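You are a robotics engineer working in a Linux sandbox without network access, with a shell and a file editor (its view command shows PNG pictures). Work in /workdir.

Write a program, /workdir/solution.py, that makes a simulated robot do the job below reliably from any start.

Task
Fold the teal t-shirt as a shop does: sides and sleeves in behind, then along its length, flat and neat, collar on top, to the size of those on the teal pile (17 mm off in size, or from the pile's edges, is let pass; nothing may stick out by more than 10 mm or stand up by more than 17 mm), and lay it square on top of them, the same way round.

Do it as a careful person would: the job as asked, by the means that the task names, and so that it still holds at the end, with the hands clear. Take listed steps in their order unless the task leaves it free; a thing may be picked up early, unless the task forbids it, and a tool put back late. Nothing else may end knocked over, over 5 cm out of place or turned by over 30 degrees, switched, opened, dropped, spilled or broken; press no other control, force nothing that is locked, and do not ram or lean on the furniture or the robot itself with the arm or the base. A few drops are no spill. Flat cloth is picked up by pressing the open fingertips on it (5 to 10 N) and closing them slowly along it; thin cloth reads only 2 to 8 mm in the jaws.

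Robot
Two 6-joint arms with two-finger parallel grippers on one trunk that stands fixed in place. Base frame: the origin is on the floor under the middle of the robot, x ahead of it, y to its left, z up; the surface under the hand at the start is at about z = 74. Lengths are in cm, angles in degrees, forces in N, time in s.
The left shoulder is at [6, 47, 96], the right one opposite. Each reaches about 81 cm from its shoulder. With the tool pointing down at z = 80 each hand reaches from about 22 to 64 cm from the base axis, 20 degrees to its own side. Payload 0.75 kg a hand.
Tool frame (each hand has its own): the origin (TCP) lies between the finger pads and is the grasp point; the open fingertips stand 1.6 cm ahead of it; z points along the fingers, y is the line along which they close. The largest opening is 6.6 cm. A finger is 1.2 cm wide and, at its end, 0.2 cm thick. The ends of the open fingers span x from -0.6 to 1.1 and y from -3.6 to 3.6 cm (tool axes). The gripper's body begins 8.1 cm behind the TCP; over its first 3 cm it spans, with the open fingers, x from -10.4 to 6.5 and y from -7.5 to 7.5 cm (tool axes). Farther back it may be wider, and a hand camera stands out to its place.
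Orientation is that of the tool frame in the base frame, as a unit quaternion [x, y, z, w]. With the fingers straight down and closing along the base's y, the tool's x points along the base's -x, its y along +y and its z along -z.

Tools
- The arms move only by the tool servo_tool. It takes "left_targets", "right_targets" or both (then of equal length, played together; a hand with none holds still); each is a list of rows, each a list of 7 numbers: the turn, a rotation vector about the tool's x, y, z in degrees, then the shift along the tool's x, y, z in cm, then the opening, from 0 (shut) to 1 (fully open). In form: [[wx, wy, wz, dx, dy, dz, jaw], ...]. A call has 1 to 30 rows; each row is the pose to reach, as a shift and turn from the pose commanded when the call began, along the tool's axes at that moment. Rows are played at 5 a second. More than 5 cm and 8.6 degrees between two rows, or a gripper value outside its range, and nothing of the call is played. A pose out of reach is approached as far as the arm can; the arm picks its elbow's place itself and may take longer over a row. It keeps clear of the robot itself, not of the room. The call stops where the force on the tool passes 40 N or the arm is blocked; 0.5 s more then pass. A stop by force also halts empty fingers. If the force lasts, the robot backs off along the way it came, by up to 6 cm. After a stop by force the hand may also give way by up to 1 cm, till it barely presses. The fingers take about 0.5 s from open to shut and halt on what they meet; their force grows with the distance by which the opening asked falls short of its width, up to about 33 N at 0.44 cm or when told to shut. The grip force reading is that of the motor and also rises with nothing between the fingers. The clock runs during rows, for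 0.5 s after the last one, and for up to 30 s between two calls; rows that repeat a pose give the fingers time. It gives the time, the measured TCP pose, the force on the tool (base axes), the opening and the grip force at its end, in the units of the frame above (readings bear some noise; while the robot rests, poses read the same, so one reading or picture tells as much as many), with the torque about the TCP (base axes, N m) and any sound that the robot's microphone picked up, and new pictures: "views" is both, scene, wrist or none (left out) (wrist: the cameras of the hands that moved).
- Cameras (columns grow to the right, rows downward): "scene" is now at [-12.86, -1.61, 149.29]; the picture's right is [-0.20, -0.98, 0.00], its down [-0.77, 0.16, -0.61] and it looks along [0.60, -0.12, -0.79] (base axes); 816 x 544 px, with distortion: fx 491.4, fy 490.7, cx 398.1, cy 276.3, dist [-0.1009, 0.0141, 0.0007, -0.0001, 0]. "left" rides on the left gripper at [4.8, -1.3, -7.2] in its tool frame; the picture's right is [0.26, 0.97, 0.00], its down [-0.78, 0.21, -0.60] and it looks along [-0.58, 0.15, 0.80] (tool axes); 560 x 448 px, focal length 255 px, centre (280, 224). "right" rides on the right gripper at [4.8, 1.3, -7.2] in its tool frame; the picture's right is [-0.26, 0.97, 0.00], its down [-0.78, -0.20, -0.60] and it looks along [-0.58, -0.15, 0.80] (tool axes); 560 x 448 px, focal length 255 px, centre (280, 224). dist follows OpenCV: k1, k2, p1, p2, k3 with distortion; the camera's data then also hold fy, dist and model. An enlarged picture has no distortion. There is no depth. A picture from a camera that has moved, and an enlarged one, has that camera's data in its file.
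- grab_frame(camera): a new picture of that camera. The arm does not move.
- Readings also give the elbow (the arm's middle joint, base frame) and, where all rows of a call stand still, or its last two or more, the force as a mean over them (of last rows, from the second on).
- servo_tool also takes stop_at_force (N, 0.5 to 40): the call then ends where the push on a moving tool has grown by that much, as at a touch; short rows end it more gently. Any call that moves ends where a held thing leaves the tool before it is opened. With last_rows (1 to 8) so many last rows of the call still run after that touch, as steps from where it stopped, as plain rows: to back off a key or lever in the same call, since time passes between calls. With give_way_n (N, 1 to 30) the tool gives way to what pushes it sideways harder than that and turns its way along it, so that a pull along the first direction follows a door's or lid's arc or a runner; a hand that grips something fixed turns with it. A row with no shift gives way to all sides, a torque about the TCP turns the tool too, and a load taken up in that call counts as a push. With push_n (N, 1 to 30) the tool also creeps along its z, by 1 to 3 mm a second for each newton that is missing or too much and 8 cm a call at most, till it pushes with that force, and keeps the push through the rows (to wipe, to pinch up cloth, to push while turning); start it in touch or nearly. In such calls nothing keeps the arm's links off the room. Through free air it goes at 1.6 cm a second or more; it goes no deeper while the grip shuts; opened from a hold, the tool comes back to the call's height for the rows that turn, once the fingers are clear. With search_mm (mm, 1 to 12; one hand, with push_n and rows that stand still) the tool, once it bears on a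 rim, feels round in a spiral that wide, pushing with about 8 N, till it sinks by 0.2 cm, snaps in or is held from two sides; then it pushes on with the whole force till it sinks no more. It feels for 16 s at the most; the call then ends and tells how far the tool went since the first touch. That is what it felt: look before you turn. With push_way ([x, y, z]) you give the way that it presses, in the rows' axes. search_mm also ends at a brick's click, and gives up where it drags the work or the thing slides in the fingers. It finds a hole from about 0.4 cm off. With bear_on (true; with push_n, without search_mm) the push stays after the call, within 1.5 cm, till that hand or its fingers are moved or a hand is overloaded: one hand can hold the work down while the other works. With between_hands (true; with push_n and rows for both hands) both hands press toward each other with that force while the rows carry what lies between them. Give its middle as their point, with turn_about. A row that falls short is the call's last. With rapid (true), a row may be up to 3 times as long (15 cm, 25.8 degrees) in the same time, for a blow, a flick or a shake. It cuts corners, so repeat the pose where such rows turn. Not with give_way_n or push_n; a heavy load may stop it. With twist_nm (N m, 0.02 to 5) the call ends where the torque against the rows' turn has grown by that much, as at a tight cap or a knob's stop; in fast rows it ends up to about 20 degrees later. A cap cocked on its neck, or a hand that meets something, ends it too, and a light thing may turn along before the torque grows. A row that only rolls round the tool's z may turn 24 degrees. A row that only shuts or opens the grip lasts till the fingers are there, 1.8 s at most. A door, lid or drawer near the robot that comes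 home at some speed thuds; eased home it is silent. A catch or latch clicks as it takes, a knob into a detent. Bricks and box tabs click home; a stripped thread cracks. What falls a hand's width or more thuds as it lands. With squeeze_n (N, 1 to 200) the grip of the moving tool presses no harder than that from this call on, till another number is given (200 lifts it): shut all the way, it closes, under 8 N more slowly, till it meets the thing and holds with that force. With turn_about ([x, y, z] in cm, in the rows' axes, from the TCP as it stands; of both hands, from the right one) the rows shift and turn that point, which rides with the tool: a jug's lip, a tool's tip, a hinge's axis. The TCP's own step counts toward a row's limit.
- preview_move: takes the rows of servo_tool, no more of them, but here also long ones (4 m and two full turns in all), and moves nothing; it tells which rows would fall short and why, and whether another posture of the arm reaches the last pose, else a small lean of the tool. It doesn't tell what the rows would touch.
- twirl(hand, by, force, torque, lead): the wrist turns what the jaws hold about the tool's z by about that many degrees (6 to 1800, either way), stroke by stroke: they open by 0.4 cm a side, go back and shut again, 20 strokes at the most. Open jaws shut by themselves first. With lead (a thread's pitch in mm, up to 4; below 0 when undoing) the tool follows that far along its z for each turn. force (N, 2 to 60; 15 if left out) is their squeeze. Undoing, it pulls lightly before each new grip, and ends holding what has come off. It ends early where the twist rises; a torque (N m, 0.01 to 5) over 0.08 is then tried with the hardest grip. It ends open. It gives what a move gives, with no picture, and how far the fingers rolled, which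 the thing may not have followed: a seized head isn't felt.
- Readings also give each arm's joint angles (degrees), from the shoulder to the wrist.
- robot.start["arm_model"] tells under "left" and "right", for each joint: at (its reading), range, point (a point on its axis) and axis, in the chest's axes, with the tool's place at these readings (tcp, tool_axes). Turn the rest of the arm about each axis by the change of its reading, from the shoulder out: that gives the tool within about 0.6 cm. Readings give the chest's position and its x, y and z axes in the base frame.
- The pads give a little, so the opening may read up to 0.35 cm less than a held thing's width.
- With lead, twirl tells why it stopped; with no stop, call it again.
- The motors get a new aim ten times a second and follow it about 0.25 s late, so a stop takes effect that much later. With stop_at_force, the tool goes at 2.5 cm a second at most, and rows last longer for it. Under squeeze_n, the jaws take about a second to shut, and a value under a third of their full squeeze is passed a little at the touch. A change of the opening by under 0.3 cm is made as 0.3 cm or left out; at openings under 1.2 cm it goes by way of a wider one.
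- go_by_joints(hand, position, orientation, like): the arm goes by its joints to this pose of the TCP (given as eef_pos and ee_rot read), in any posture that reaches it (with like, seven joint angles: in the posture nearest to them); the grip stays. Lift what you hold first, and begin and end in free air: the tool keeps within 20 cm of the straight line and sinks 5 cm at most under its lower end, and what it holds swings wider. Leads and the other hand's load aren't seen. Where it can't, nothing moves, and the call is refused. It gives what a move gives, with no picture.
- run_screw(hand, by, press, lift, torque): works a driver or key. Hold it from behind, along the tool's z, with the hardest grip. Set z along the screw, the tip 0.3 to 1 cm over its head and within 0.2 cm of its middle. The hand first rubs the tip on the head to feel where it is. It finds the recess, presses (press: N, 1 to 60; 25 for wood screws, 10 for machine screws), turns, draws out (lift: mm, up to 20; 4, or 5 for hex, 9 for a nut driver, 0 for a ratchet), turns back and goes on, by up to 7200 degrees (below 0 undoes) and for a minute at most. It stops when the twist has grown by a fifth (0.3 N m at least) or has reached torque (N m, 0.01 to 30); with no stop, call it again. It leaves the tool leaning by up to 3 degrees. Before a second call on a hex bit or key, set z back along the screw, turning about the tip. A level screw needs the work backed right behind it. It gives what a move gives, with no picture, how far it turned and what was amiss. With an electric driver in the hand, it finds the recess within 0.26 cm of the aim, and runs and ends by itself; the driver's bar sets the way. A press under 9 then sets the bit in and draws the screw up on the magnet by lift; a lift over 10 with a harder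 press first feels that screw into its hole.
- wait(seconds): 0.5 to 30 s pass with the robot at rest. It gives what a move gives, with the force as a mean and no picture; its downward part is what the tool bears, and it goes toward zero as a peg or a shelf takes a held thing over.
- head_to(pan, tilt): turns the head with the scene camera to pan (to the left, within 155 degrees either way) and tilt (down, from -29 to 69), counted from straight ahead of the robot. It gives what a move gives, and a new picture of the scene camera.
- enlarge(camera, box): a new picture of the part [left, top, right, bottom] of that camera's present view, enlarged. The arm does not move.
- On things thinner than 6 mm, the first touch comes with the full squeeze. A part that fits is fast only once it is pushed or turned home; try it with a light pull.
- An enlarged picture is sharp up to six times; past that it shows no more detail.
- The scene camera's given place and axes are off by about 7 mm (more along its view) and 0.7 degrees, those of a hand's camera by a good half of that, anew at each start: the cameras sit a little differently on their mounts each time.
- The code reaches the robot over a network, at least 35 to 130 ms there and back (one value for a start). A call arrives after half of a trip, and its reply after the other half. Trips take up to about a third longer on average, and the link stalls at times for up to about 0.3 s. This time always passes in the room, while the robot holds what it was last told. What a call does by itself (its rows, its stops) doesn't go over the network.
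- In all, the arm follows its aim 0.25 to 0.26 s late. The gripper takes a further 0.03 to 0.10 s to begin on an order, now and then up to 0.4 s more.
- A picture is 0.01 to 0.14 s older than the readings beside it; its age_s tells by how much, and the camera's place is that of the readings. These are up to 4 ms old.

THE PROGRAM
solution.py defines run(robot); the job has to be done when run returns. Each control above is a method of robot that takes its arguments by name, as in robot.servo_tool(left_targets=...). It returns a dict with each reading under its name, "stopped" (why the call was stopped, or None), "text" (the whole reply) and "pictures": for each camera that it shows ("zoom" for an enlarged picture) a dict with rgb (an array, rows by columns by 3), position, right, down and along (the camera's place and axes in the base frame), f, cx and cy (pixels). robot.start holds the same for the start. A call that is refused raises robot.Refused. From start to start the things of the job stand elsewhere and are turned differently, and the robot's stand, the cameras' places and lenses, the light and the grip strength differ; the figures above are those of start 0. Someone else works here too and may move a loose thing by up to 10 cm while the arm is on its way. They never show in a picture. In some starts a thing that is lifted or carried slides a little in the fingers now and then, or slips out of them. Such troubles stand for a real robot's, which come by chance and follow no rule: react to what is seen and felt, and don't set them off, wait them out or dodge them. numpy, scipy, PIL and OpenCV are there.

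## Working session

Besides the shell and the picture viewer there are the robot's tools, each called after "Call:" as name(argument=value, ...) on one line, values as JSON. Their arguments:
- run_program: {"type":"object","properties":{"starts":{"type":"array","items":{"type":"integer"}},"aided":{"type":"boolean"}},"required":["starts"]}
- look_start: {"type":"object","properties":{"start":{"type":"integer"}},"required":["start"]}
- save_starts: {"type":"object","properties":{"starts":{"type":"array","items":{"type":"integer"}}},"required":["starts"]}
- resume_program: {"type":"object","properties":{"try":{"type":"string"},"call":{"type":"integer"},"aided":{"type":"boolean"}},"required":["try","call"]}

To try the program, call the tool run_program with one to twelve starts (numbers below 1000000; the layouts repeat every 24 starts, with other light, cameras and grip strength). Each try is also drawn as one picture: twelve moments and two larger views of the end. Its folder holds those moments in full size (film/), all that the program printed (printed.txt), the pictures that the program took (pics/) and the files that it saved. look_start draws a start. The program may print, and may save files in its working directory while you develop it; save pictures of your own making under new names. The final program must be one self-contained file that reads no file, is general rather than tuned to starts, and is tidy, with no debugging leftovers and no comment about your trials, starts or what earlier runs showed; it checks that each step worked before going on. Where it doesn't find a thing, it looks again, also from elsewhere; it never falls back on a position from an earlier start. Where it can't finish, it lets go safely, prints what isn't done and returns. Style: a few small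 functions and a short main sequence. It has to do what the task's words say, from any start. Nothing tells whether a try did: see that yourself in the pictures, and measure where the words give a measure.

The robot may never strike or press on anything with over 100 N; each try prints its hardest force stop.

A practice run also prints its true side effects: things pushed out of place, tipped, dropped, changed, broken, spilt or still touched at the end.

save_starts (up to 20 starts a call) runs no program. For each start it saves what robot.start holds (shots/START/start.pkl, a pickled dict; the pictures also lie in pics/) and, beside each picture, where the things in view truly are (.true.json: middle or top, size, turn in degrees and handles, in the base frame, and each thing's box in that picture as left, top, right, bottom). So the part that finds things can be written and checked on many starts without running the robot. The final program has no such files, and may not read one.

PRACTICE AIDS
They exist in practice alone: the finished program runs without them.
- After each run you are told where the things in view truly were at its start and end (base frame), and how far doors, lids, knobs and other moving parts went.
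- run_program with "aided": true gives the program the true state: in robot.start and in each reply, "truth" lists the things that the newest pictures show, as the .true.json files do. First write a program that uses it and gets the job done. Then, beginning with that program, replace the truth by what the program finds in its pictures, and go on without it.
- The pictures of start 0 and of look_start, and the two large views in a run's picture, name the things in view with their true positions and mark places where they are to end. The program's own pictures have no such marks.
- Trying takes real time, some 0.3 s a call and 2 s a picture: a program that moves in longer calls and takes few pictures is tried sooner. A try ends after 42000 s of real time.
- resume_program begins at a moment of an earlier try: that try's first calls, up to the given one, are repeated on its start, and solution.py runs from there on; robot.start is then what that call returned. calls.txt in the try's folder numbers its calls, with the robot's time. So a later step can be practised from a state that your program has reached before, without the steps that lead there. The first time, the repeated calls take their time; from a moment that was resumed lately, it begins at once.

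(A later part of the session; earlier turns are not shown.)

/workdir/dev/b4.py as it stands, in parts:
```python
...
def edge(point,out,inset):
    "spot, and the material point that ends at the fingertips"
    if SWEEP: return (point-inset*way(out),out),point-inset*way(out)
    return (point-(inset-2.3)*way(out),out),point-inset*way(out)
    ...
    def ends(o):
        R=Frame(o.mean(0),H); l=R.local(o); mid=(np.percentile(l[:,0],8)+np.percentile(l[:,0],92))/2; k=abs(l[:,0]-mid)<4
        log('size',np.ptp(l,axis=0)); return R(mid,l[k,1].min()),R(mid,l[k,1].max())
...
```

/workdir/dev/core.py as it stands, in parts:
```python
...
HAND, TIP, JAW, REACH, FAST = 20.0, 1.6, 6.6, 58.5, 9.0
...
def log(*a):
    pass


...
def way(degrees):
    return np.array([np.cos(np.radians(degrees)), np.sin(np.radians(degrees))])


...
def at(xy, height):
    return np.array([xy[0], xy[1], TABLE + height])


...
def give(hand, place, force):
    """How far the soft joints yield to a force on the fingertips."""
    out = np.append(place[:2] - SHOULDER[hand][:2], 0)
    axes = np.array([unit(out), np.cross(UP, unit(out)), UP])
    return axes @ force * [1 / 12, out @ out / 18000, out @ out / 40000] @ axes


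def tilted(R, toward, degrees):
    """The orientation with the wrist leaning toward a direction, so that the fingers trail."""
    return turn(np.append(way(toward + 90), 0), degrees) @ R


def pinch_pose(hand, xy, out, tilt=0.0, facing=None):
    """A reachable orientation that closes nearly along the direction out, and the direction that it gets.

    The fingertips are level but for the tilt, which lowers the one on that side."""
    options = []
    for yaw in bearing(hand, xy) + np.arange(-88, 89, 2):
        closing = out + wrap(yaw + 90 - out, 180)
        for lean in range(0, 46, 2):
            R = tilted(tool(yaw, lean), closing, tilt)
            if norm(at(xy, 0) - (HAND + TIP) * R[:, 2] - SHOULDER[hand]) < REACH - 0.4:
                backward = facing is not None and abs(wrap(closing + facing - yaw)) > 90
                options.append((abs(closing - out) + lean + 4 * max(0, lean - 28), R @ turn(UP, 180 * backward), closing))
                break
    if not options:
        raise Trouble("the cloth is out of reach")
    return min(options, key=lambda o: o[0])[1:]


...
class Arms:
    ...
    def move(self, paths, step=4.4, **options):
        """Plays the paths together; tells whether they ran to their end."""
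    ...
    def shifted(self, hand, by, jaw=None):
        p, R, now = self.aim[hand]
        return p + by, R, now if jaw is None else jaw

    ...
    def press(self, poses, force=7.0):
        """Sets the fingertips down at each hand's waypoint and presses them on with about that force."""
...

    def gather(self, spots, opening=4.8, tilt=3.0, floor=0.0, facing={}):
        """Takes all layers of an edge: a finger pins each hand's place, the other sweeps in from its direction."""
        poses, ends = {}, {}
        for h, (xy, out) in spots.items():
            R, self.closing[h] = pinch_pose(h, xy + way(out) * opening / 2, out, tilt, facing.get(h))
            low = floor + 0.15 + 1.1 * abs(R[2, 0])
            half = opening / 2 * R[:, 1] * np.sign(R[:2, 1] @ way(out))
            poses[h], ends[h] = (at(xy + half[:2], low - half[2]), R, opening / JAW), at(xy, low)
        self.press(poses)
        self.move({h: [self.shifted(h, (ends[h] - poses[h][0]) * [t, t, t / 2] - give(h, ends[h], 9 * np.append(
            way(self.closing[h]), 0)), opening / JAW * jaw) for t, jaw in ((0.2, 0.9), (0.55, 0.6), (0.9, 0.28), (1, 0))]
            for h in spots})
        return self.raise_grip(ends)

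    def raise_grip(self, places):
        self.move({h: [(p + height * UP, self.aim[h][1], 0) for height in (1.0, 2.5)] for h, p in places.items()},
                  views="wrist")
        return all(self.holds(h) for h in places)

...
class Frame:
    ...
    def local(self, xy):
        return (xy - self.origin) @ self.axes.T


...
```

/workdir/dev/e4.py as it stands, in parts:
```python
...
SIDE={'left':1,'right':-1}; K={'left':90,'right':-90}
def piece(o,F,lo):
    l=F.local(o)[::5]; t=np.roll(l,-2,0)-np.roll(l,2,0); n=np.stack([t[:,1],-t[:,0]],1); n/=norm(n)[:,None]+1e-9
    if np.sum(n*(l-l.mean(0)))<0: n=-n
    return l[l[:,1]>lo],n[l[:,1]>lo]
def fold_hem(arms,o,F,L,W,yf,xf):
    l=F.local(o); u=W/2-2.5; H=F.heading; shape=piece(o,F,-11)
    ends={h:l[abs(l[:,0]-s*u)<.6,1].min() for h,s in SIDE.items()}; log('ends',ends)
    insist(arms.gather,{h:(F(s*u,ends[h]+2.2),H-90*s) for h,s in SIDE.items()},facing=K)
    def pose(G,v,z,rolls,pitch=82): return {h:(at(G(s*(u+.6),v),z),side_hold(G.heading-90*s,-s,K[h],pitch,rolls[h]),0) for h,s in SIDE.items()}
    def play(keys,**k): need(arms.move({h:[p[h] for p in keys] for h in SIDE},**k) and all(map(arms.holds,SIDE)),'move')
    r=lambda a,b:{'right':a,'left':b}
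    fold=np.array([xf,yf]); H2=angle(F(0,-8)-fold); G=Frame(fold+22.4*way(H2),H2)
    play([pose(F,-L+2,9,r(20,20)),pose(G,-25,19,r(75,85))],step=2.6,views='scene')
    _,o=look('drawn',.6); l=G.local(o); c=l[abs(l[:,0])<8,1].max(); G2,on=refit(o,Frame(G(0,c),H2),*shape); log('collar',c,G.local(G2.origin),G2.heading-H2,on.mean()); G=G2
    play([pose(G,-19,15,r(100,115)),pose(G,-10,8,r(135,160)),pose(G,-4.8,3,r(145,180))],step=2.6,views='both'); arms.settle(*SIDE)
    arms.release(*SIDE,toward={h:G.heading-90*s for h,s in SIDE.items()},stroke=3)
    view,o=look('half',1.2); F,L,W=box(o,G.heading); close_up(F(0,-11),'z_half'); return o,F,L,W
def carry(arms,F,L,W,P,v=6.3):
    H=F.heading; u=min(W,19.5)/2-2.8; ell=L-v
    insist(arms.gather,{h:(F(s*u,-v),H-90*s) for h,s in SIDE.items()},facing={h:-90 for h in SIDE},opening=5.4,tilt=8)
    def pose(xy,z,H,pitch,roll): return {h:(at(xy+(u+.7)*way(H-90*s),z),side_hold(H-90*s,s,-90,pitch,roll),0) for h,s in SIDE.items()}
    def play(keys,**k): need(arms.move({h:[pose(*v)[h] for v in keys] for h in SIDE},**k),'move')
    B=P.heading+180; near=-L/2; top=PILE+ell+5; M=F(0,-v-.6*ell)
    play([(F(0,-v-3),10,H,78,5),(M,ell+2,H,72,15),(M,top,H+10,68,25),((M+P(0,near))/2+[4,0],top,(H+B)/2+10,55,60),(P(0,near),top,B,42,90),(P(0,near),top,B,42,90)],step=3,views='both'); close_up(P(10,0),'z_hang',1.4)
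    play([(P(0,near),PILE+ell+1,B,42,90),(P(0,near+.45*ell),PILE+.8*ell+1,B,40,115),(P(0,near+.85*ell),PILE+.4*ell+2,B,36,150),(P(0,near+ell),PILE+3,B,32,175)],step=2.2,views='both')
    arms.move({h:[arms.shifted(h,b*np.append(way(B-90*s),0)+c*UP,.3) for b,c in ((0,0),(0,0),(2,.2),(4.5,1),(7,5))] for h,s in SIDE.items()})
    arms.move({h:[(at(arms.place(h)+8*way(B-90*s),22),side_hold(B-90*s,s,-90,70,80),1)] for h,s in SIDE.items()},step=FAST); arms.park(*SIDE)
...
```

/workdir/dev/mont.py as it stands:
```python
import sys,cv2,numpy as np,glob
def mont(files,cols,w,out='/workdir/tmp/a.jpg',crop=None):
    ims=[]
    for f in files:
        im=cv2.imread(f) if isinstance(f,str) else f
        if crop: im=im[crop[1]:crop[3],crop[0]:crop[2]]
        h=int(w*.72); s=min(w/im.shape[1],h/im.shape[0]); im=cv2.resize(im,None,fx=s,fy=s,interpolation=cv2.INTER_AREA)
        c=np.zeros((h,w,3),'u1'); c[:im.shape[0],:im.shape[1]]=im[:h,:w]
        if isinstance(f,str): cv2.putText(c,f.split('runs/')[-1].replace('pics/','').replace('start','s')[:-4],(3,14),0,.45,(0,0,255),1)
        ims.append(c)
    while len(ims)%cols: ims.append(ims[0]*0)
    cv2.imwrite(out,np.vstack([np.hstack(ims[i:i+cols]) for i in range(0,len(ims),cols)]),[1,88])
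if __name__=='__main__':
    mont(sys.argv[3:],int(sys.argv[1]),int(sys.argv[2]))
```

Call:
resume_program(try="015_start54", call=91, aided=true)

```text
start 54: the program ran to its end; ended at 188 s after 14 calls; force stops 0; side effects: te tee is still touched; picture: runs/021_start54/film.png
truly, at the start (base frame, cm): teal t-shirt middle [46.8, 10.2, 76.2], its own corners (two of the hem, then the upper outer ends) [[41.3, 9.3, 74.3], [47.3, 10.6, 74.2], [48.3, 3.3, 74.1], [45.7, 22.4, 74.2]], the middle of its top edge [52.2, 12.3, 74.2], 22% lying open; folded teal t-shirt middle [56.6, -19.7, 77.1], turned -76.0 degrees; folded teal t-shirt middle [57.6, -18.5, 75.0], turned -79.0 degrees
truly, at the end (base frame, cm): teal t-shirt middle [39.5, 20.8, 75.4], its own corners (two of the hem, then the upper outer ends) [[42.9, 0.1, 79.2], [32.1, 1.0, 79.3], [44.0, 28.7, 74.6], [38.6, 30.6, 76.3]], the middle of its top edge [43.2, 40.5, 74.3], 52% lying open; folded teal t-shirt middle [57.6, -18.5, 75.0], turned -79.0 degrees; folded teal t-shirt middle [56.6, -19.7, 77.1], turned -76.0 degrees
```

```bash
cd /workdir; cat runs/021_start54/log.txt | cut -c1-280; ls runs/021_start54/pics | grep png | tr '\n' ' '; P=runs/021_start54/pics; python3 dev/mont.py 5 400 $(ls $P/*left.png | tail -6 | head -4) $(ls $P/*left.png | tail -1) $(ls $P/*right.png | tail -6 | head -4) $(ls $P/*right.png | tail -1) runs/021_start54/02_z_grip.png
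```

```text
  t=173.9 | l [24. 64. 38.] e[-0.1 -0.  -0.2] lean0 F[0 0 0] T[-0.16  0.06 -0.01] o6.60 g0 | r [ 24. -64.  38.] e[-0.2  0.  -0.3] lean0 F[-1  1  0] T[0.09 0.1  0.01] o6.60 g0
[10] PILE MOVED [ 1.69 -0.51]
[10] dump 01_strip
[10] strip area 787 top_z 76.9
[10] edge -1 [-9.2 -9.3 -9.4 -9.6 -9.9 -9.9 -9.8 -9.6 -9.4 -9.4 -9.3 -9.2 -9.2]
[10] edge 1 [ 8.   8.3  8.4  8.5  9.1  9.5  9.6  9.9  9.9 10.4 10.5 10.4 11.6]
[10] edge -1 [ -8.5  -8.7  -8.9  -9.3  -9.7  -9.7  -9.8  -9.7  -9.7  -9.9  -9.9  -9.9 -10. ]
[10] edge 1 [ 8.8  9.   8.9  8.9  9.3  9.6  9.6  9.7  9.6  9.9  9.9  9.7 10.7]
[10] box [43.23 41.6 ] 82.29057985229728 42.826625161950474 19.056025857941222 [20.79 43.5 ]
[10] {'left': np.float64(8.825497948308064), 'right': np.float64(8.458332536673874)}
  t=178.1 | l [46.   0.2  8.5] e[-0.5  0.5 -1. ] lean12 F[-7  8  0] T[ 0.07  0.1  -0.02] o5.01 g0 | r [29.9  2.4  8.2] e[ 0.1 -0.4 -0.4] lean2 F[-2 -4  0] T[-0.12  0.04 -0.02] o5.01 g0
  t=179.3 | l [46.   0.2  2.3] e[-0.2  0.2 -0.4] lean12 F[ 1 -1  2] T[0.11 0.11 0.  ] o5.01 g0 | r [29.9  2.4  2. ] e[ 0.2 -0.2 -0.3] lean2 F[1 1 2] T[-0.1   0.06 -0.01] o5.01 g0
  t=180.4 | l [46.2  0.1  0.2] e[-0.3  0.2 -0.2] lean12 F[-6  8  7] T[ 0.15  0.25 -0.04] o5.01 g0 | r [29.7  2.6  0. ] e[ 0.3 -0.2  0.5] lean2 F[ 1  0 12] T[-0.24 -0.2  -0.05] o4.99 g0
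  t=181.2 | l [46.2  0.1  0.2] e[-0.3  0.2 -0.2] lean12 F[-5  7  7] T[ 0.16  0.23 -0.04] o5.01 g0 | r [29.7  2.6  0. ] e[ 0.3 -0.2  0.5] lean2 F[ 1  0 14] T[-0.22 -0.23 -0.04] o4.99 g0
  t=182.4 | l [44.2  0.1  0.2] e[ 1.3  0.7 -0.2] lean12 F[19 -9  7] T[ 0.03  1.42 -0.12] o3.03 g0 | r [31.7  2.2  0. ] e[-1.5  0.4  0.5] lean2 F[-13  -8  12] T[-0.02 -1.38  0.1 ] o3.02 g0
  t=184.0 | l [43.4  0.2  0.1] e[ 2.2  1.3 -0.2] lean12 F[23 -6  6] T[ 0.09  1.86 -0.44] o1.30 g1 | r [32.6  2.1 -0. ] e[-2.5  1.1  0.5] lean2 F[-16   0  16] T[-0.24 -1.9   0.17] o1.43 g0
  t=185.4 | l [43.1  0.2  0.1] e[ 2.4  1.5 -0.2] lean12 F[26 -9  5] T[-0.09  1.71 -0.31] o0.49 g6 | r [32.8  2.1 -0. ] e[-2.8  1.1  0.5] lean2 F[-21  -8  13] T[ 0.12 -2.26  0.27] o0.36 g33
  t=186.4 | l [43.6  0.6  2.9] e[ 1.2  1.6 -2.9] lean12 F[ 22 -12  -8] T[0.27 0.94 0.29] o0.47 g5 | r [32.4  2.1  2.7] e[-2.8  0.8 -1.7] lean2 F[-12  12   4] T[-0.35 -1.91  0.76] o0.36 g33
  t=187.5 | l [43.6  0.6  7.9] e[ 0.7  2.1 -3.8] lean12 F[17 -4 -8] T[0.03 1.2  0.06] o0.45 g4 | r [32.4  2.1  7.7] e[-3.3  0.8 -2.4] lean2 F[-16   2   2] T[-0.09 -1.88  0.67] o0.35 g33
[154] dump 02_z_grip
[154] OK True
116_zoom.png 117_scene.png 119_zoom.png 120_zoom.png 124_left.png 124_right.png 125_left.png 125_right.png 127_left.png 127_right.png 128_left.png 128_right.png 129_left.png 129_right.png 130_left.png 130_right.png 131_zoom.png 
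```

View /workdir/tmp/a.jpg

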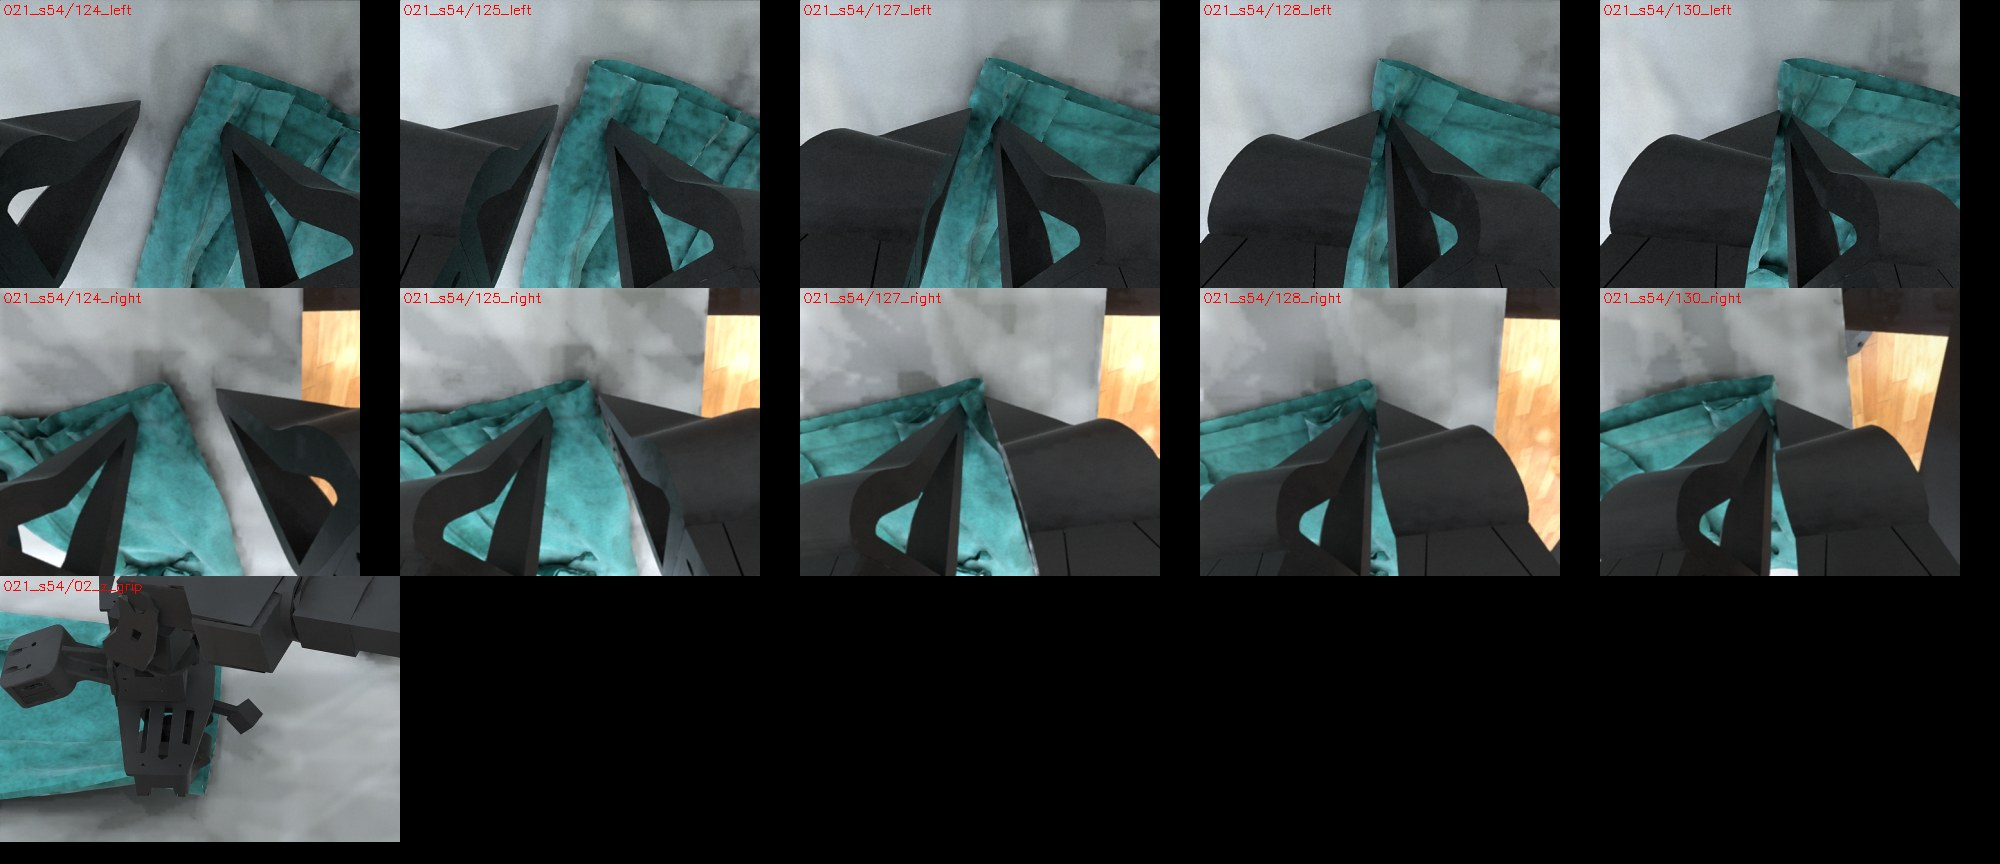

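```bash
cd /workdir && python3 - <<'E'
s=open('dev/core.py').read()
s=s.replace("def pinch_pose(hand, xy, out, tilt=0.0, facing=None):","def pinch_pose(hand, xy, out, tilt=0.0, facing=None, least=0):")
s=s.replace("for lean in range(0, 46, 2):","for lean in range(least, 46, 2):")
a=s.index("    def gather(self"); b=s.index("    def raise_grip")
s=s[:a]+'''    def gather(self, spots, opening=4.8, tilt=-1.0, floor=0.0, facing={}, lean=0, level=0):
        """Takes all layers of an edge: a finger pins each hand's place, the other sweeps in from its direction."""
        poses, sweep = {}, {}
        for h, (xy, out) in spots.items():
            R, self.closing[h] = pinch_pose(h, xy + way(out) * opening / 2, out, tilt, facing.get(h), lean)
            sweep[h] = opening / 2 * np.sign(R[:2, 1] @ way(out))
            poses[h] = at(xy, floor + 0.3 + 1.1 * abs(R[2, 0])) + sweep[h] * R[:, 1], R, opening / JAW
        self.press(poses)
        for _ in range(level):
            hovering = [h for h in spots if self.lever(h) > 0.2 * opening / 2]
            if hovering:
                self.move({h: [self.rocked(h, sweep[h], 3.5)] for h in hovering})
        self.move({h: [self.shifted(h, -t * sweep[h] * self.aim[h][1][:, 1] - give(h, self.aim[h][0], 4 * np.append(
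            way(self.closing[h]), 0)), opening / JAW * jaw) for t, jaw in ((0.2, 0.9), (0.5, 0.6), (0.8, 0.28), (0.9, 0))]
            for h in spots})
        return self.raise_grip({h: at(xy, floor + 0.5) for h, (xy, _) in spots.items()})

    def lever(self, hand):
        """How far from the middle toward the pinning finger the hand bears on its support."""
        torque = np.dot(self.reply[hand + "_ft_torque"][:2], way(self.closing[hand] + 90))
        log("lever", hand, round(100 * torque / max(self.reply[hand + "_ft_force"][2], 5), 1))
        return 100 * torque / max(self.reply[hand + "_ft_force"][2], 5)

    def rocked(self, hand, sweep, degrees):
        """The waypoint with the sweeping finger lowered, by a turn about the pinning one."""
        p, R, jaw = self.aim[hand]
        Q = tilted(R, self.closing[hand], degrees)
        return p + sweep * (Q - R)[:, 1], Q, jaw

'''+s[b:]
open('dev/core.py','w').write(s)
s=open('dev/e4.py').read()
s=s.replace("l=F.local(o); u=W/2-2.5; H=F.heading; shape=piece(o,F,-11)","l=F.local(o); edge={h:(s*l[abs(l[:,1]+L-2.5)<.8,0]).max() for h,s in SIDE.items()}; u=sum(edge.values())/2-2.6; H=F.heading; shape=piece(o,F,-11)")
s=s.replace("{h:(F(s*u,ends[h]+2.2),H-90*s) for h,s in SIDE.items()},facing=K)","{h:(F(s*(edge[h]-2.6),ends[h]+2.2),H-90*s) for h,s in SIDE.items()},facing=K,lean=16,tilt=-2); log('lev',[arms.lever(h) for h in SIDE])")
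s=s.replace("rolls,pitch=82)","rolls,pitch=72)")
s=s.replace("opening=5.4,tilt=8)","opening=5.0,tilt=0,lean=14,level=6,floor=.8)")
open('dev/e4.py','w').write(s)
s=open('dev/fake.py').read(); print(s)
E
cat dev/ik.py
```

```text
import pickle,numpy as np,cv2,ik
from scipy.spatial.transform import Rotation as Ro
SH={'left':np.array([6,47,96.]),'right':np.array([6,-47,96.])}
class Fake:
    class Refused(Exception): pass
    def __init__(s,n=0):
        s.start=pickle.load(open(f'/workdir/shots/{n}/start.pkl','rb')); s.r=dict(s.start); s.r['text']=''; s.r['stopped']=None
    prev={'left':None,'right':None}
    def go_by_joints(s,hand,position,orientation):
        s.r=dict(s.r); s.r[hand+'_eef_pos']=position; s.r[hand+'_ee_rot']=orientation; return s.r
    def check(s,k):
        n=len(k.get('left_targets') or k.get('right_targets')); worst={}
        for i in range(n):
            B={}
            for h in SH:
                p=np.array(s.r[h+'_eef_pos']); R=Ro.from_quat(s.r[h+'_ee_rot']); w=k[h+'_targets'][i] if h+'_targets' in k else [0]*7
                q=p+R.apply(w[3:6]); Q=(R*Ro.from_rotvec(w[:3],degrees=True)).as_matrix(); old=s.prev[h]; j,e,wr=ik.joints(h,q,Q,old); s.prev[h]=j; P,r=B[h]=ik.arm(h,q,Q,e,wr)
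                pl=(np.hypot(np.maximum(P[:,0]-19.3,0),np.maximum(P[:,2]-80,0))-r).min(); tb=(P[:,2]-r).min()-74
                if pl<2.3: worst[h+' PLATE']=min(round(pl,1),worst.get(h+' PLATE',9))
                if tb<1: worst[h+' TABLE']=round(tb,1)
                if abs(j[0])>172 or abs(j[2])>172 or not -103<j[1]<124: worst[h+' JOINT']=j.round()
                if old is not None and np.abs(j-old).max()>45: worst[h+' JUMP']=(j-old).round()
            g=(np.linalg.norm(B['left'][0][:,None]-B['right'][0],axis=2)-B['left'][1][:,None]-B['right'][1]).min()
            if g<1: worst['GAP']=min(round(g,1),worst.get('GAP',9))
        return ' '.join(f'!!{a} {b}' for a,b in worst.items())
    def servo_tool(s,**k):
        r=dict(s.r); n=0; r['text']=s.check(k)
        for h in SH:
            rows=k.get(h+'_targets')
            if rows is None: continue
            assert 1<=len(rows)<=30 and n in (0,len(rows)); n=len(rows)
            p=np.array(r[h+'_eef_pos']); R=Ro.from_quat(r[h+'_ee_rot']); lp,lR=p,R
            for w in rows:
                q=p+R.apply(w[3:6]); Q=R*Ro.from_rotvec(w[:3],degrees=True); m=3 if k.get('rapid') else 1
                assert np.linalg.norm(q-lp)<=5*m,('step',np.linalg.norm(q-lp)); assert np.degrees((lR.inv()*Q).magnitude())<=8.6*m,'turn'
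                assert np.linalg.norm(q-20*Q.as_matrix()[:,2]-SH[h])<58.7,'reach'; assert 0<=w[6]<=1
                lp,lR=q,Q
            r[h+'_eef_pos']=list(lp); r[h+'_ee_rot']=list(lR.as_quat()); r[h+'_opening']=max(.3,6.6*w[6])
        r['time']+=n*.2+.5; s.r=r; return r
    def head_to(s,**k): return s.r
    def grab_frame(s,**k): return s.r
    def wait(s,**k): return s.r
    def enlarge(s,camera,box): return dict(s.r,pictures={'zoom':s.start['pictures'][camera]})

import numpy as np
from scipy.spatial.transform import Rotation as Ro
SH={'left':np.array([6,47,96.]),'right':np.array([6,-47,96.])}
L1,L2=30.6,30.05
def joints(h,tcp,R,prev=None):
    """returns j5,j6,j7 (deg), elbow, wrist; sign convention as for the right arm"""
    w=tcp-20*R[:,2]; d=w-SH[h]; b=np.arctan2(d[1],d[0]); r=np.hypot(d[0],d[1]); D=min(np.linalg.norm(d),L1+L2-1e-3)
    a=np.arctan2(d[2],r)+np.arccos((D*D+L1*L1-L2*L2)/(2*D*L1)); o=np.array([np.cos(b),np.sin(b),0])
    e=SH[h]+L1*(np.cos(a)*o+[0,0,np.sin(a)]); f=(w-e)/np.linalg.norm(w-e); y=np.array([-np.sin(b),np.cos(b),0]); x=np.cross(y,f)
    M=np.array([x,y,f])@R
    j5,j6,j7=Ro.from_matrix(M).as_euler('ZYZ',degrees=True)
    c=[np.array([j5,j6,j7]),np.array([j5+180,-j6,j7+180])]
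    if prev is None: return c[0] if abs(j5)<=90 else (c[1]+180)%360-180,e,w
    c=[prev+(v-prev+180)%360-180 for v in c]
    return min(c,key=lambda v:np.abs(v-prev).sum()),e,w
def body(tcp,R):
    """sample points (with radii) of a hand"""
    P=[(0,y,-9.3,1.6) for y in np.linspace(-6,6,7)]+[(x,0,-11,2.4) for x in (-8,-6,-4)]+[(4.9,0,-8,1.7)]+[(0,0,z,3) for z in (-12,-15,-18,-20)]+[(0,0,z,1.2) for z in (-6,-3)]
    P=np.array(P,float); return tcp+P[:,:3]@R.T,P[:,3]
def arm(h,tcp,R,e,w):
    p,r=body(tcp,R); t=np.linspace(0,1,8)[:,None]
    return np.vstack([p,e+(w-e)*t]),np.append(r,[3]*8)
```

```bash
cd /workdir && python3 dev/drye.py e4 | tail -42
```

```text
[0] ends {'left': np.float64(-43.46721946651702), 'right': np.float64(-42.84778986255048)}
  t=30.4 | l [46.2 -0.4  8.7] lean16 T[ 0.02 -0.01 -0.01] o4.80 | r [29.6  2.4  8.7] lean16 T[0.02 0.   0.  ] o4.80 
  t=31.5 | l [46.2 -0.4  2.5] lean16 T[ 0.02 -0.01 -0.01] o4.80 | r [29.6  2.4  2.5] lean16 T[0.02 0.   0.  ] o4.80 
  t=32.4 | l [46.4 -0.1  0. ] lean16 T[ 0.02 -0.01 -0.01] o4.80 | r [29.4  2.2  0.2] lean16 T[0.02 0.   0.  ] o4.80 
  t=33.7 | l [43.7  0.  -0.1] lean16 T[ 0.02 -0.01 -0.01] o0.30 | r [32.2  1.7  0.1] lean16 T[0.02 0.   0.  ] o0.30 
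  t=34.6 | l [43.8 -0.1  3. ] lean16 T[ 0.02 -0.01 -0.01] o0.30 | r [32.   2.1  3. ] lean16 T[0.02 0.   0.  ] o0.30 
[1] lever left -0.1
[1] lever right -0.0
[1] lev [np.float64(-0.10313726244086999), np.float64(-0.03737964031130679)]
  t=37.9 | l [47.  -8.6 19. ] lean38 T[ 0.02 -0.01 -0.01] o0.30 | r [33.8 -8.1 19. ] lean18 T[0.02 0.   0.  ] o0.30 
[1] == drawn
[1] collar -0.6604476284247844 [-0.39 -0.59] 0.3617136111181054 1.0
  t=41.4 | l [47.4 11.   3. ] lean14 T[ 0.02 -0.01 -0.01] o0.30 | r [34.2 11.5  3. ] lean24 T[0.02 0.   0.  ] o0.30 
  t=42.1 | l [47.7 11.4  3. ] lean14 T[ 0.02 -0.01 -0.01] o0.30 | r [34.1 11.3  3. ] lean24 T[0.02 0.   0.  ] o0.30 
  t=43.6 | l [50.7 11.3  8. ] lean11 T[ 0.02 -0.01 -0.01] o2.97 | r [31.1 11.4  8. ] lean24 T[0.02 0.   0.  ] o2.97 
  t=48.3 | l [24. 64. 38.] lean0 T[ 0.02 -0.01 -0.01] o6.60 | r [ 24. -64.  38.] lean0 T[0.02 0.   0.  ] o6.60 
[1] == half
[1] box [41.  15.9] 88.00000417488798 22.57450035474583 18.56607952586501 [18.72 22.57]
  t=51.4 | l [49.8  9.3  9.4] lean14 T[ 0.02 -0.01 -0.01] o5.00 | r [31.8  9.9  9.4] lean14 T[0.02 0.   0.  ] o5.00 
  t=52.5 | l [49.8  9.3  3.2] lean14 T[ 0.02 -0.01 -0.01] o5.00 | r [31.8  9.9  3.2] lean14 T[0.02 0.   0.  ] o5.00 
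  t=53.4 | l [50.   9.6  0.8] lean14 T[ 0.02 -0.01 -0.01] o5.00 | r [31.6  9.7  0.7] lean14 T[0.02 0.   0.  ] o5.00 
[1] lever left -0.1
[1] lever right -0.0
[1] lever left -0.1
[1] lever right -0.0
[1] lever left -0.1
[1] lever right -0.0
[1] lever left -0.1
[1] lever right -0.0
[1] lever left -0.1
[1] lever right -0.0
[1] lever left -0.1
[1] lever right -0.0
  t=54.7 | l [47.2  9.6  0.8] lean14 T[ 0.02 -0.01 -0.01] o0.30 | r [34.7  9.4  0.7] lean14 T[0.02 0.   0.  ] o0.30 
  t=55.6 | l [47.3  9.4  3.8] lean14 T[ 0.02 -0.01 -0.01] o0.30 | r [34.3  9.8  3.8] lean15 T[0.02 0.   0.  ] o0.30 
  t=62.1 | l [ 30.  -12.5  25.5] lean48 T[ 0.02 -0.01 -0.01] o0.30 | r [ 31.1 -26.1  25.5] lean44 T[0.02 0.   0.  ] o0.30 
  t=63.2 | l [ 26.6 -14.7  25.5] lean48 T[ 0.02 -0.01 -0.01] o0.30 | r [ 30.1 -28.7  25.5] lean48 T[0.02 0.   0.  ] o0.30 
  t=66.7 | l [ 42.4 -10.8   7.2] lean58 T[ 0.02 -0.01 -0.01] o0.30 | r [ 45.9 -24.8   7.2] lean58 T[0.02 0.   0.  ] o0.30 
  t=68.4 | l [40.8 -4.  12.2] lean58 T[ 0.02 -0.01 -0.01] o1.98 | r [ 47.5 -31.6  12.2] lean58 T[0.02 0.   0.  ] o1.98 
  t=70.3 | l [38.9  3.7 22. ] lean20 T[ 0.02 -0.01 -0.01] o6.60 | r [ 49.4 -39.3  22. ] lean20 T[0.02 0.   0.  ] o6.60 
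  t=73.2 | l [24. 64. 38.] lean0 T[ 0.02 -0.01 -0.01] o6.60 | r [ 24. -64.  38.] lean0 T[0.02 0.   0.  ] o6.60 
```

```bash
cd /workdir && cp dev/e4.py solution.py
```

```text
(no output)
```

Call:
resume_program(try="015_start54", call=91, aided=true)

```text
start 54: the program ran to its end; ended at 301 s after 75 calls; force stops 0; side effects: te pile was pushed out of place; picture: runs/022_start54/film.png
truly, at the start (base frame, cm): teal t-shirt middle [46.8, 10.2, 76.2], its own corners (two of the hem, then the upper outer ends) [[41.3, 9.3, 74.3], [47.3, 10.6, 74.2], [48.3, 3.3, 74.1], [45.7, 22.4, 74.2]], the middle of its top edge [52.2, 12.3, 74.2], 22% lying open; folded teal t-shirt middle [56.6, -19.7, 77.1], turned -76.0 degrees; folded teal t-shirt middle [57.6, -18.5, 75.0], turned -79.0 degrees
truly, at the end (base frame, cm): teal t-shirt middle [36.0, -19.4, 79.1], its own corners (two of the hem, then the upper outer ends) [[35.4, -9.7, 74.2], [37.9, -13.1, 78.5], [40.5, -29.6, 76.2], [36.1, -17.2, 78.6]], the middle of its top edge [50.0, -16.9, 78.1], 36% lying open
```

```bash
cd /workdir; R=runs/022_start54; sed -n '/dump 02_strip/,$p' $R/log.txt | cut -c1-250; ls $R $R/pics | grep png | tr '\n' ' '
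```

```text
[103] dump 02_strip
[103] strip area 787 top_z 76.9
[103] edge -1 [-9.2 -9.3 -9.4 -9.6 -9.9 -9.9 -9.8 -9.6 -9.4 -9.4 -9.3 -9.2 -9.2]
[103] edge 1 [ 8.   8.3  8.4  8.5  9.1  9.5  9.6  9.9  9.9 10.4 10.5 10.4 11.6]
[103] edge -1 [ -8.5  -8.7  -8.9  -9.3  -9.7  -9.8  -9.8  -9.7  -9.7  -9.9  -9.8  -9.9 -10. ]
[103] edge 1 [ 8.8  9.   8.9  8.9  9.3  9.6  9.6  9.7  9.6  9.9  9.9  9.7 10.7]
[103] box [43.23 41.6 ] 82.28393722350462 42.82524821462492 19.05581241820378 [20.79 43.5 ]
[103] ends {'left': np.float64(-43.49508240362993), 'right': np.float64(-42.821457644862946)}
  t=217.2 | l [46.2 -0.5  8.7] e[ 0.3  0.7 -1.3] lean16 F[-7  7  0] T[ 0.06  0.12 -0.06] o4.80 g0 | r [29.6  2.4  8.7] e[ 0.2 -0.9 -0.7] lean16 F[-2 -3  0] T[-0.12  0.05  0.03] o4.80 g0
  t=218.4 | l [46.2 -0.5  2.5] e[ 0.1  0.5 -0.5] lean16 F[ 2 -2  2] T[ 0.13  0.05 -0.06] o4.80 g0 | r [29.6  2.4  2.5] e[ 0.1 -0.2 -0.4] lean16 F[ 0 -1  2] T[-0.12  0.06  0.  ] o4.80 g0
  t=219.4 | l [46.1 -1.   0.5] e[-0.1  0.8 -0.5] lean16 F[-6  7  5] T[ 0.14  0.17 -0.05] o4.81 g0 | r [29.5  2.7  0.6] e[ 0.2 -0.2  0.3] lean16 F[-3 -6 10] T[-0.24 -0.14 -0.03] o4.78 g0
  t=220.9 | l [43.3 -0.9  0.4] e[ 0.4  0.4 -0.5] lean16 F[ 8 -6  8] T[ 0.03  0.12 -0.02] o0.42 g7 | r [32.2  2.2  0.5] e[-0.4  0.2  0.3] lean16 F[-5 -4  9] T[ 0.02 -0.06 -0.04] o0.55 g7
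  t=222.4 | l [43.8 -0.1  3. ] e[-0.7  0.7 -2.9] lean16 F[ 7 -7 -2] T[-0.06  0.02  0.04] o0.20 g33 | r [32.   2.1  3. ] e[-0.5 -0.5 -2.2] lean16 F[ 2  4 -1] T[ 0.11 -0.05 -0.02] o0.49 g4
[180] lever left 0.2
[180] lever right 0.7
[180] lev [np.float64(0.23421653303056494), np.float64(0.704046336263816)]
  t=225.9 | l [47.  -8.9 19. ] e[-0.3  0.6 -4.2] lean38 F[ 0  0 -2] T[0.14 0.09 0.  ] o0.20 g33 | r [33.8 -8.3 19. ] e[-0.4  0.1 -2.2] lean18 F[ 3  5 -2] T[ 0.11 -0.03 -0.04] o0.33 g33
[237] dump 03_drawn
[237] drawn area 589 top_z 92.3
[237] collar 8.981473823068892 [-3.74  8.83] 4.326140562761665 1.0
  t=230.2 | l [44.8 20.8  3. ] e[-1.1  0.5 -2. ] lean18 F[ 8 -4 -3] T[0.05 0.11 0.04] o0.20 g33 | r [31.6 20.3  3. ] e[ 0.2 -0.7 -1.2] lean41 F[ -2 -10   3] T[-0.08  0.05 -0.1 ] o0.31 g33
  t=231.1 | l [46.  20.3  3. ] e[-0.7  0.3 -0.6] lean18 F[-6  3  1] T[-0.09 -0.07  0.06] o0.20 g33 | r [31.4 21.   3. ] e[ 0.3 -0.7 -1.1] lean43 F[-2 -8  3] T[-0.09  0.03 -0.08] o0.31 g33
  t=233.2 | l [49.  20.4  8. ] e[-0.4  0.1 -4.8] lean18 F[-9  4  0] T[-0.1  -0.14  0.04] o2.99 g0 | r [28.4 20.9  8. ] e[ 1.6 -0.7 -6.9] lean43 F[4 8 2] T[-0.04 -0.04 -0.02] o2.92 g0 right hand out of reach, approached as far as the arm can: row 4 (r
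  t=238.1 | l [24. 64. 38.] e[-0.2 -0.1 -0.5] lean0 F[-2 -2 -3] T[ 0.09 -0.14 -0.02] o6.59 g0 | r [ 24. -64.  38.] e[-0.3 -0.1 -0.3] lean0 F[-3  2 -4] T[-0.06 -0.06 -0.02] o6.60 g0
[372] dump 04_half
[372] half area 458 top_z 79.2
[372] edge -1 [ -9.8 -10.1 -10.6 -10.8 -10.9 -10.6]
[372] edge 1 [11.3 11.2 11.1 11.  10.6 10.2]
[372] edge -1 [-10.6 -10.6 -10.8 -10.9 -10.8 -10.4]
[372] edge 1 [10.6 10.7 10.9 10.8 10.6 10.8]
[372] box [35.05 28.38] 96.37587858061937 23.667284714694542 21.391435204347474 [21.75 24.  ]
[374] dump 05_z_half
  t=244.1 | l [45.1 23.2  9.4] e[-0.3  0.2 -0. ] lean14 F[ 2 -1  1] T[ 0.07  0.15 -0.02] o4.99 g0 | r [26.4 21.8  9.8] e[ 0.2 -0.4 -1.8] lean39 F[ -3 -10   1] T[ 0.07 -0.08  0.  ] o5.01 g0
  t=245.4 | l [45.1 23.2  3.2] e[-0.2  0.1 -0.1] lean14 F[ 1 -1  2] T[ 0.02  0.12 -0.06] o4.99 g0 | r [26.4 21.8  3.6] e[ 0.1 -0.2 -0.7] lean38 F[1 2 2] T[-0.16 -0.04  0.01] o5.01 g0
  t=246.2 | l [45.3 23.   1.1] e[-0.4  0.3  0.8] lean14 F[-1  1  3] T[ 0.01  0.14 -0.06] o4.99 g0 | r [26.3 22.   1.6] e[ 0.1 -0.5  0.9] lean39 F[0 3 2] T[-0.15  0.02  0.06] o5.01 g0 right hand out of reach, approached as far as the arm can: row 1 (r
  t=247.1 | l [44.9 23.3  1.5] e[-0. -0. -0.] lean13 F[-1  1  2] T[ 0.09  0.15 -0.07] o4.99 g0 | r [26.4 21.5  1.7] e[-0.  -0.   0.8] lean38 F[0 0 2] T[-0.14 -0.01  0.02] o5.01 g0 right hand out of reach, approached as far as the arm can: row 1 (row 
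  t=247.9 | l [44.9 23.3  1. ] e[ 0. -0.  0.] lean13 F[-1  2  3] T[ 0.07  0.13 -0.02] o4.99 g0 | r [26.4 21.5  1.7] e[-0.   0.   0.8] lean37 F[ 0 -2  2] T[-0.1  -0.02  0.03] o5.01 g0 right hand out of reach, approached as far as the arm can: row 1 (r
[422] lever left 2.4
[422] lever right 0.8
  t=248.7 | l [44.9 23.3  0.9] e[-0.1  0.  -0.2] lean14 F[-5  2  2] T[-0.02 -0.12  0.02] o4.99 g0 | r [26.4 21.5  2.3] e[ 0.  -0.   0.1] lean37 F[0 0 2] T[-0.1   0.01  0.01] o5.01 g0 right hand out of reach, approached as far as the arm can: row 1 (r
[434] lever left -2.3
[434] lever right 0.2
[434] lever left -2.3
[434] lever right 0.2
[434] lever left -2.3
[434] lever right 0.2
[434] lever left -2.3
[434] lever right 0.2
[434] lever left -2.3
[434] lever right 0.2
  t=250.2 | l [42.1 22.9  0.8] e[ 0.3  0.1 -0.7] lean14 F[ 6 -2  2] T[ 0.03  0.13 -0.06] o0.33 g33 | r [29.7 20.8  2.4] e[-0.3 -0.  -0.3] lean39 F[ -4 -10   2] T[-0.05 -0.01  0.04] o0.00 g22
  t=251.2 | l [42.7 22.9  3.8] e[-0.6  0.3 -1.6] lean14 F[-2  0 -4] T[-0.01 -0.12  0.08] o0.31 g33 | r [28.8 21.3  3.8] e[ 0.1 -0.3 -1.7] lean39 F[ 3  7 -2] T[ 0.13 -0.05 -0.02] o0.00 g23
[479] MISS {'left': 0.31, 'right': 0.0}
  t=257.7 | l [42.7 22.9  8.8] e[-0.5  0.3 -1.4] lean14 F[-1  0 -3] T[ 0.   -0.12  0.04] o3.02 g0 | r [28.8 21.3  8.8] e[-0.1 -0.5 -2.9] lean40 F[ 2  7 -2] T[ 0.07 -0.02 -0.02] o3.00 g0
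  t=261.2 | l [24. 64. 38.] e[-0.  -0.1 -0.3] lean0 F[-2 -2 -4] T[ 0.03 -0.12 -0.04] o6.60 g0 | r [ 24. -64.  38.] e[-0.3  0.2 -1.1] lean0 F[-2  1 -4] T[ 0.04 -0.09  0.04] o6.60 g0
  t=266.7 | l [44.4 23.1  9.4] e[-0.2  0.2  0.1] lean14 F[ 1 -1  1] T[ 0.04  0.09 -0.02] o5.01 g0 | r [27.1 21.7  9.8] e[ 0.  -0.6 -1.5] lean40 F[ -3 -10   1] T[-0.09  0.    0.03] o5.01 g0
  t=267.9 | l [44.4 23.1  3.2] e[-0.1  0.1 -0.2] lean14 F[ 0 -1  2] T[ 0.04  0.15 -0.06] o5.01 g0 | r [27.1 21.7  3.6] e[-0.1 -0.8 -1.5] lean40 F[-4 -8  3] T[-0.09  0.05  0.01] o5.01 g0
  t=269.1 | l [44.5 23.   1.2] e[-0.1  0.2 -0.2] lean14 F[1 1 2] T[ 0.02  0.15 -0.05] o5.01 g0 | r [27.1 22.4  2.4] e[ 0.1 -0.5 -1. ] lean42 F[ -3 -11   3] T[-0.1  -0.01  0.  ] o5.01 g0
  t=269.9 | l [44.5 23.   0.7] e[-0.2  0.2 -0.3] lean14 F[-1  0  2] T[ 0.06  0.15 -0.07] o5.01 g0 | r [27.1 22.4  1.7] e[ 0.2 -0.4 -0.4] lean42 F[-4 -9  7] T[-0.15 -0.11  0.01] o5.01 g0
  t=270.7 | l [44.5 23.   0.3] e[-0.1  0.2 -0.1] lean14 F[0 0 2] T[ 0.06  0.22 -0.04] o5.01 g0
[649] lever left 4.2
[649] lever right 1.5
  t=271.5 | l [44.5 23.   0.1] e[-0.3  0.2 -0.1] lean14 F[-4  2  5] T[ 0.06 -0.21  0.03] o5.01 g0 | r [27.1 22.4  1.6] e[ 0.2 -0.1 -0.4] lean42 F[ 2  3 10] T[-0.16  0.02  0.09] o5.01 g0
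[662] lever left -4.3
[662] lever right -0.1
[662] lever left -4.3
[662] lever right -0.1
[662] lever left -4.3
[662] lever right -0.1
[662] lever left -4.3
[662] lever right -0.1
[662] lever left -4.3
[662] lever right -0.1
  t=273.2 | l [41.9 22.6  0.2] e[ 0.4  0.1 -0.1] lean14 F[ 7 -1 10] T[ 0.06  0.16 -0.03] o0.55 g5 | r [30.5 21.9  1.7] e[-0.5 -0.2 -0.4] lean44 F[-4 -7  6] T[-0.07  0.03  0.  ] o0.42 g33
  t=274.2 | l [42.  22.8  3.8] e[-0.6  0.4 -2. ] lean14 F[ 3 -1 -3] T[-0.02 -0.18  0.02] o0.55 g5 | r [29.5 21.4  3.8] e[ 0.  -0.6 -2.5] lean44 F[4 8 0] T[ 0.13 -0.05 -0.03] o0.42 g33
  t=281.0 | l [ 27.2 -14.3  26.6] e[-0.2  0.4 -1.5] lean48 F[-1  5 -2] T[ 0.14  0.07 -0.08] o0.33 g34 | r [ 30.3 -29.   26.6] e[ 0.   0.3 -0.4] lean46 F[ 3  2 -1] T[-0.01 -0.08 -0.1 ] o0.40 g33
  t=282.1 | l [ 25.8 -16.2  26.6] e[-0.2  0.5 -1.1] lean48 F[-2  5 -1] T[ 0.02  0.06 -0.04] o0.33 g33 | r [ 29.9 -30.9  26.6] e[0.  0.2 0.1] lean48 F[0 2 1] T[ 0.   -0.07 -0.1 ] o0.40 g33
[893] dump 06_z_hang
  t=286.2 | l [ 42.5 -11.5   7.2] e[-0.3  0.1 -0.8] lean58 F[-2  0  2] T[ 0.07 -0.12  0.07] o0.33 g33 | r [ 46.6 -26.2   7.2] e[-0.5  0.  -0.5] lean58 F[-5  0  2] T[-0.06 -0.07  0.05] o0.38 g34
  t=289.4 | l [40.6 -4.7 12.2] e[-0.3  0.3 -2.8] lean58 F[ 3 -5 -3] T[ 0.07 -0.03  0.12] o2.02 g0 | r [ 48.5 -33.   12.2] e[-0.8  0.1 -2. ] lean58 F[-2  0 -4] T[-0.07 -0.07 -0.12] o1.98 g0
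  t=291.4 | l [38.5  3.  22. ] e[-0.2  0.3 -3. ] lean20 F[-1  0 -3] T[-0.1  -0.08  0.03] o6.60 g0 | r [ 50.7 -40.7  22. ] e[-0.1 -0.1 -1.9] lean20 F[7 0 1] T[0.03 0.07 0.03] o6.57 g0
  t=294.4 | l [24. 64. 38.] e[ 0.1 -0.1 -0.4] lean0 F[-2 -2 -4] T[ 0.06 -0.13  0.04] o6.60 g0 | r [ 24. -64.  38.] e[ 0.1  0.1 -0.9] lean0 F[ 0  1 -3] T[-0.06 -0.11  0.02] o6.57 g0
[1044] dump 07_end
[1044] END (83.5, [[-14.3, -7.8], [6.3, -10.7], [12.8, 1.4], [-4.7, 12.6]], array([-0.41, 11.29]))
[1046] dump 08_z_end
  t=298.3 | l [33.   1.8  7. ] e[-0.4  0.1  0. ] lean10 F[ 0 -2  2] T[0.07 0.02 0.02] o6.60 g0
  t=301.3 | l [24. 64. 38.] e[-0.3  0.  -0.3] lean0 F[-3 -1 -4] T[ 0.06 -0.12 -0.04] o6.60 g0
01_z_pile.png 02_strip.png 03_drawn.png 04_half.png 05_z_half.png 06_z_hang.png 07_end.png 08_z_end.png film.png 116_zoom.png 117_scene.png 119_zoom.png 120_zoom.png 126_zoom.png 127_zoom.png 132_zoom.png 138_zoom.png 139_zoom.png 145_zoom.png 146_zoom.png 147_zoom.png 148_zoom.png 154_left.png 154_right.png 155_scene.png 156_zoom.png 157_left.png 157_right.png 157_scene.png 163_zoom.png 164_zoom.png 173_left.png 173_right.png 187_left.png 187_right.png 188_left.png 188_right.png 188_scene.png 189_left.png 189_right.png 189_scene.png 190_zoom.png 191_left.png 191_right.png 191_scene.png 195_zoom.png 196_zoom.png 197_left.png 
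```

```bash
cd /workdir && R=runs/022_start54; P=$R/pics; python3 dev/mont.py 4 500 $P/155_scene.png $R/03_drawn.png $P/157_scene.png $R/05_z_half.png $P/187_left.png $P/187_right.png $P/188_scene.png $R/06_z_hang.png $P/189_left.png $P/191_scene.png $R/08_z_end.png $P/197_left.png
```

```text
(no output)
```

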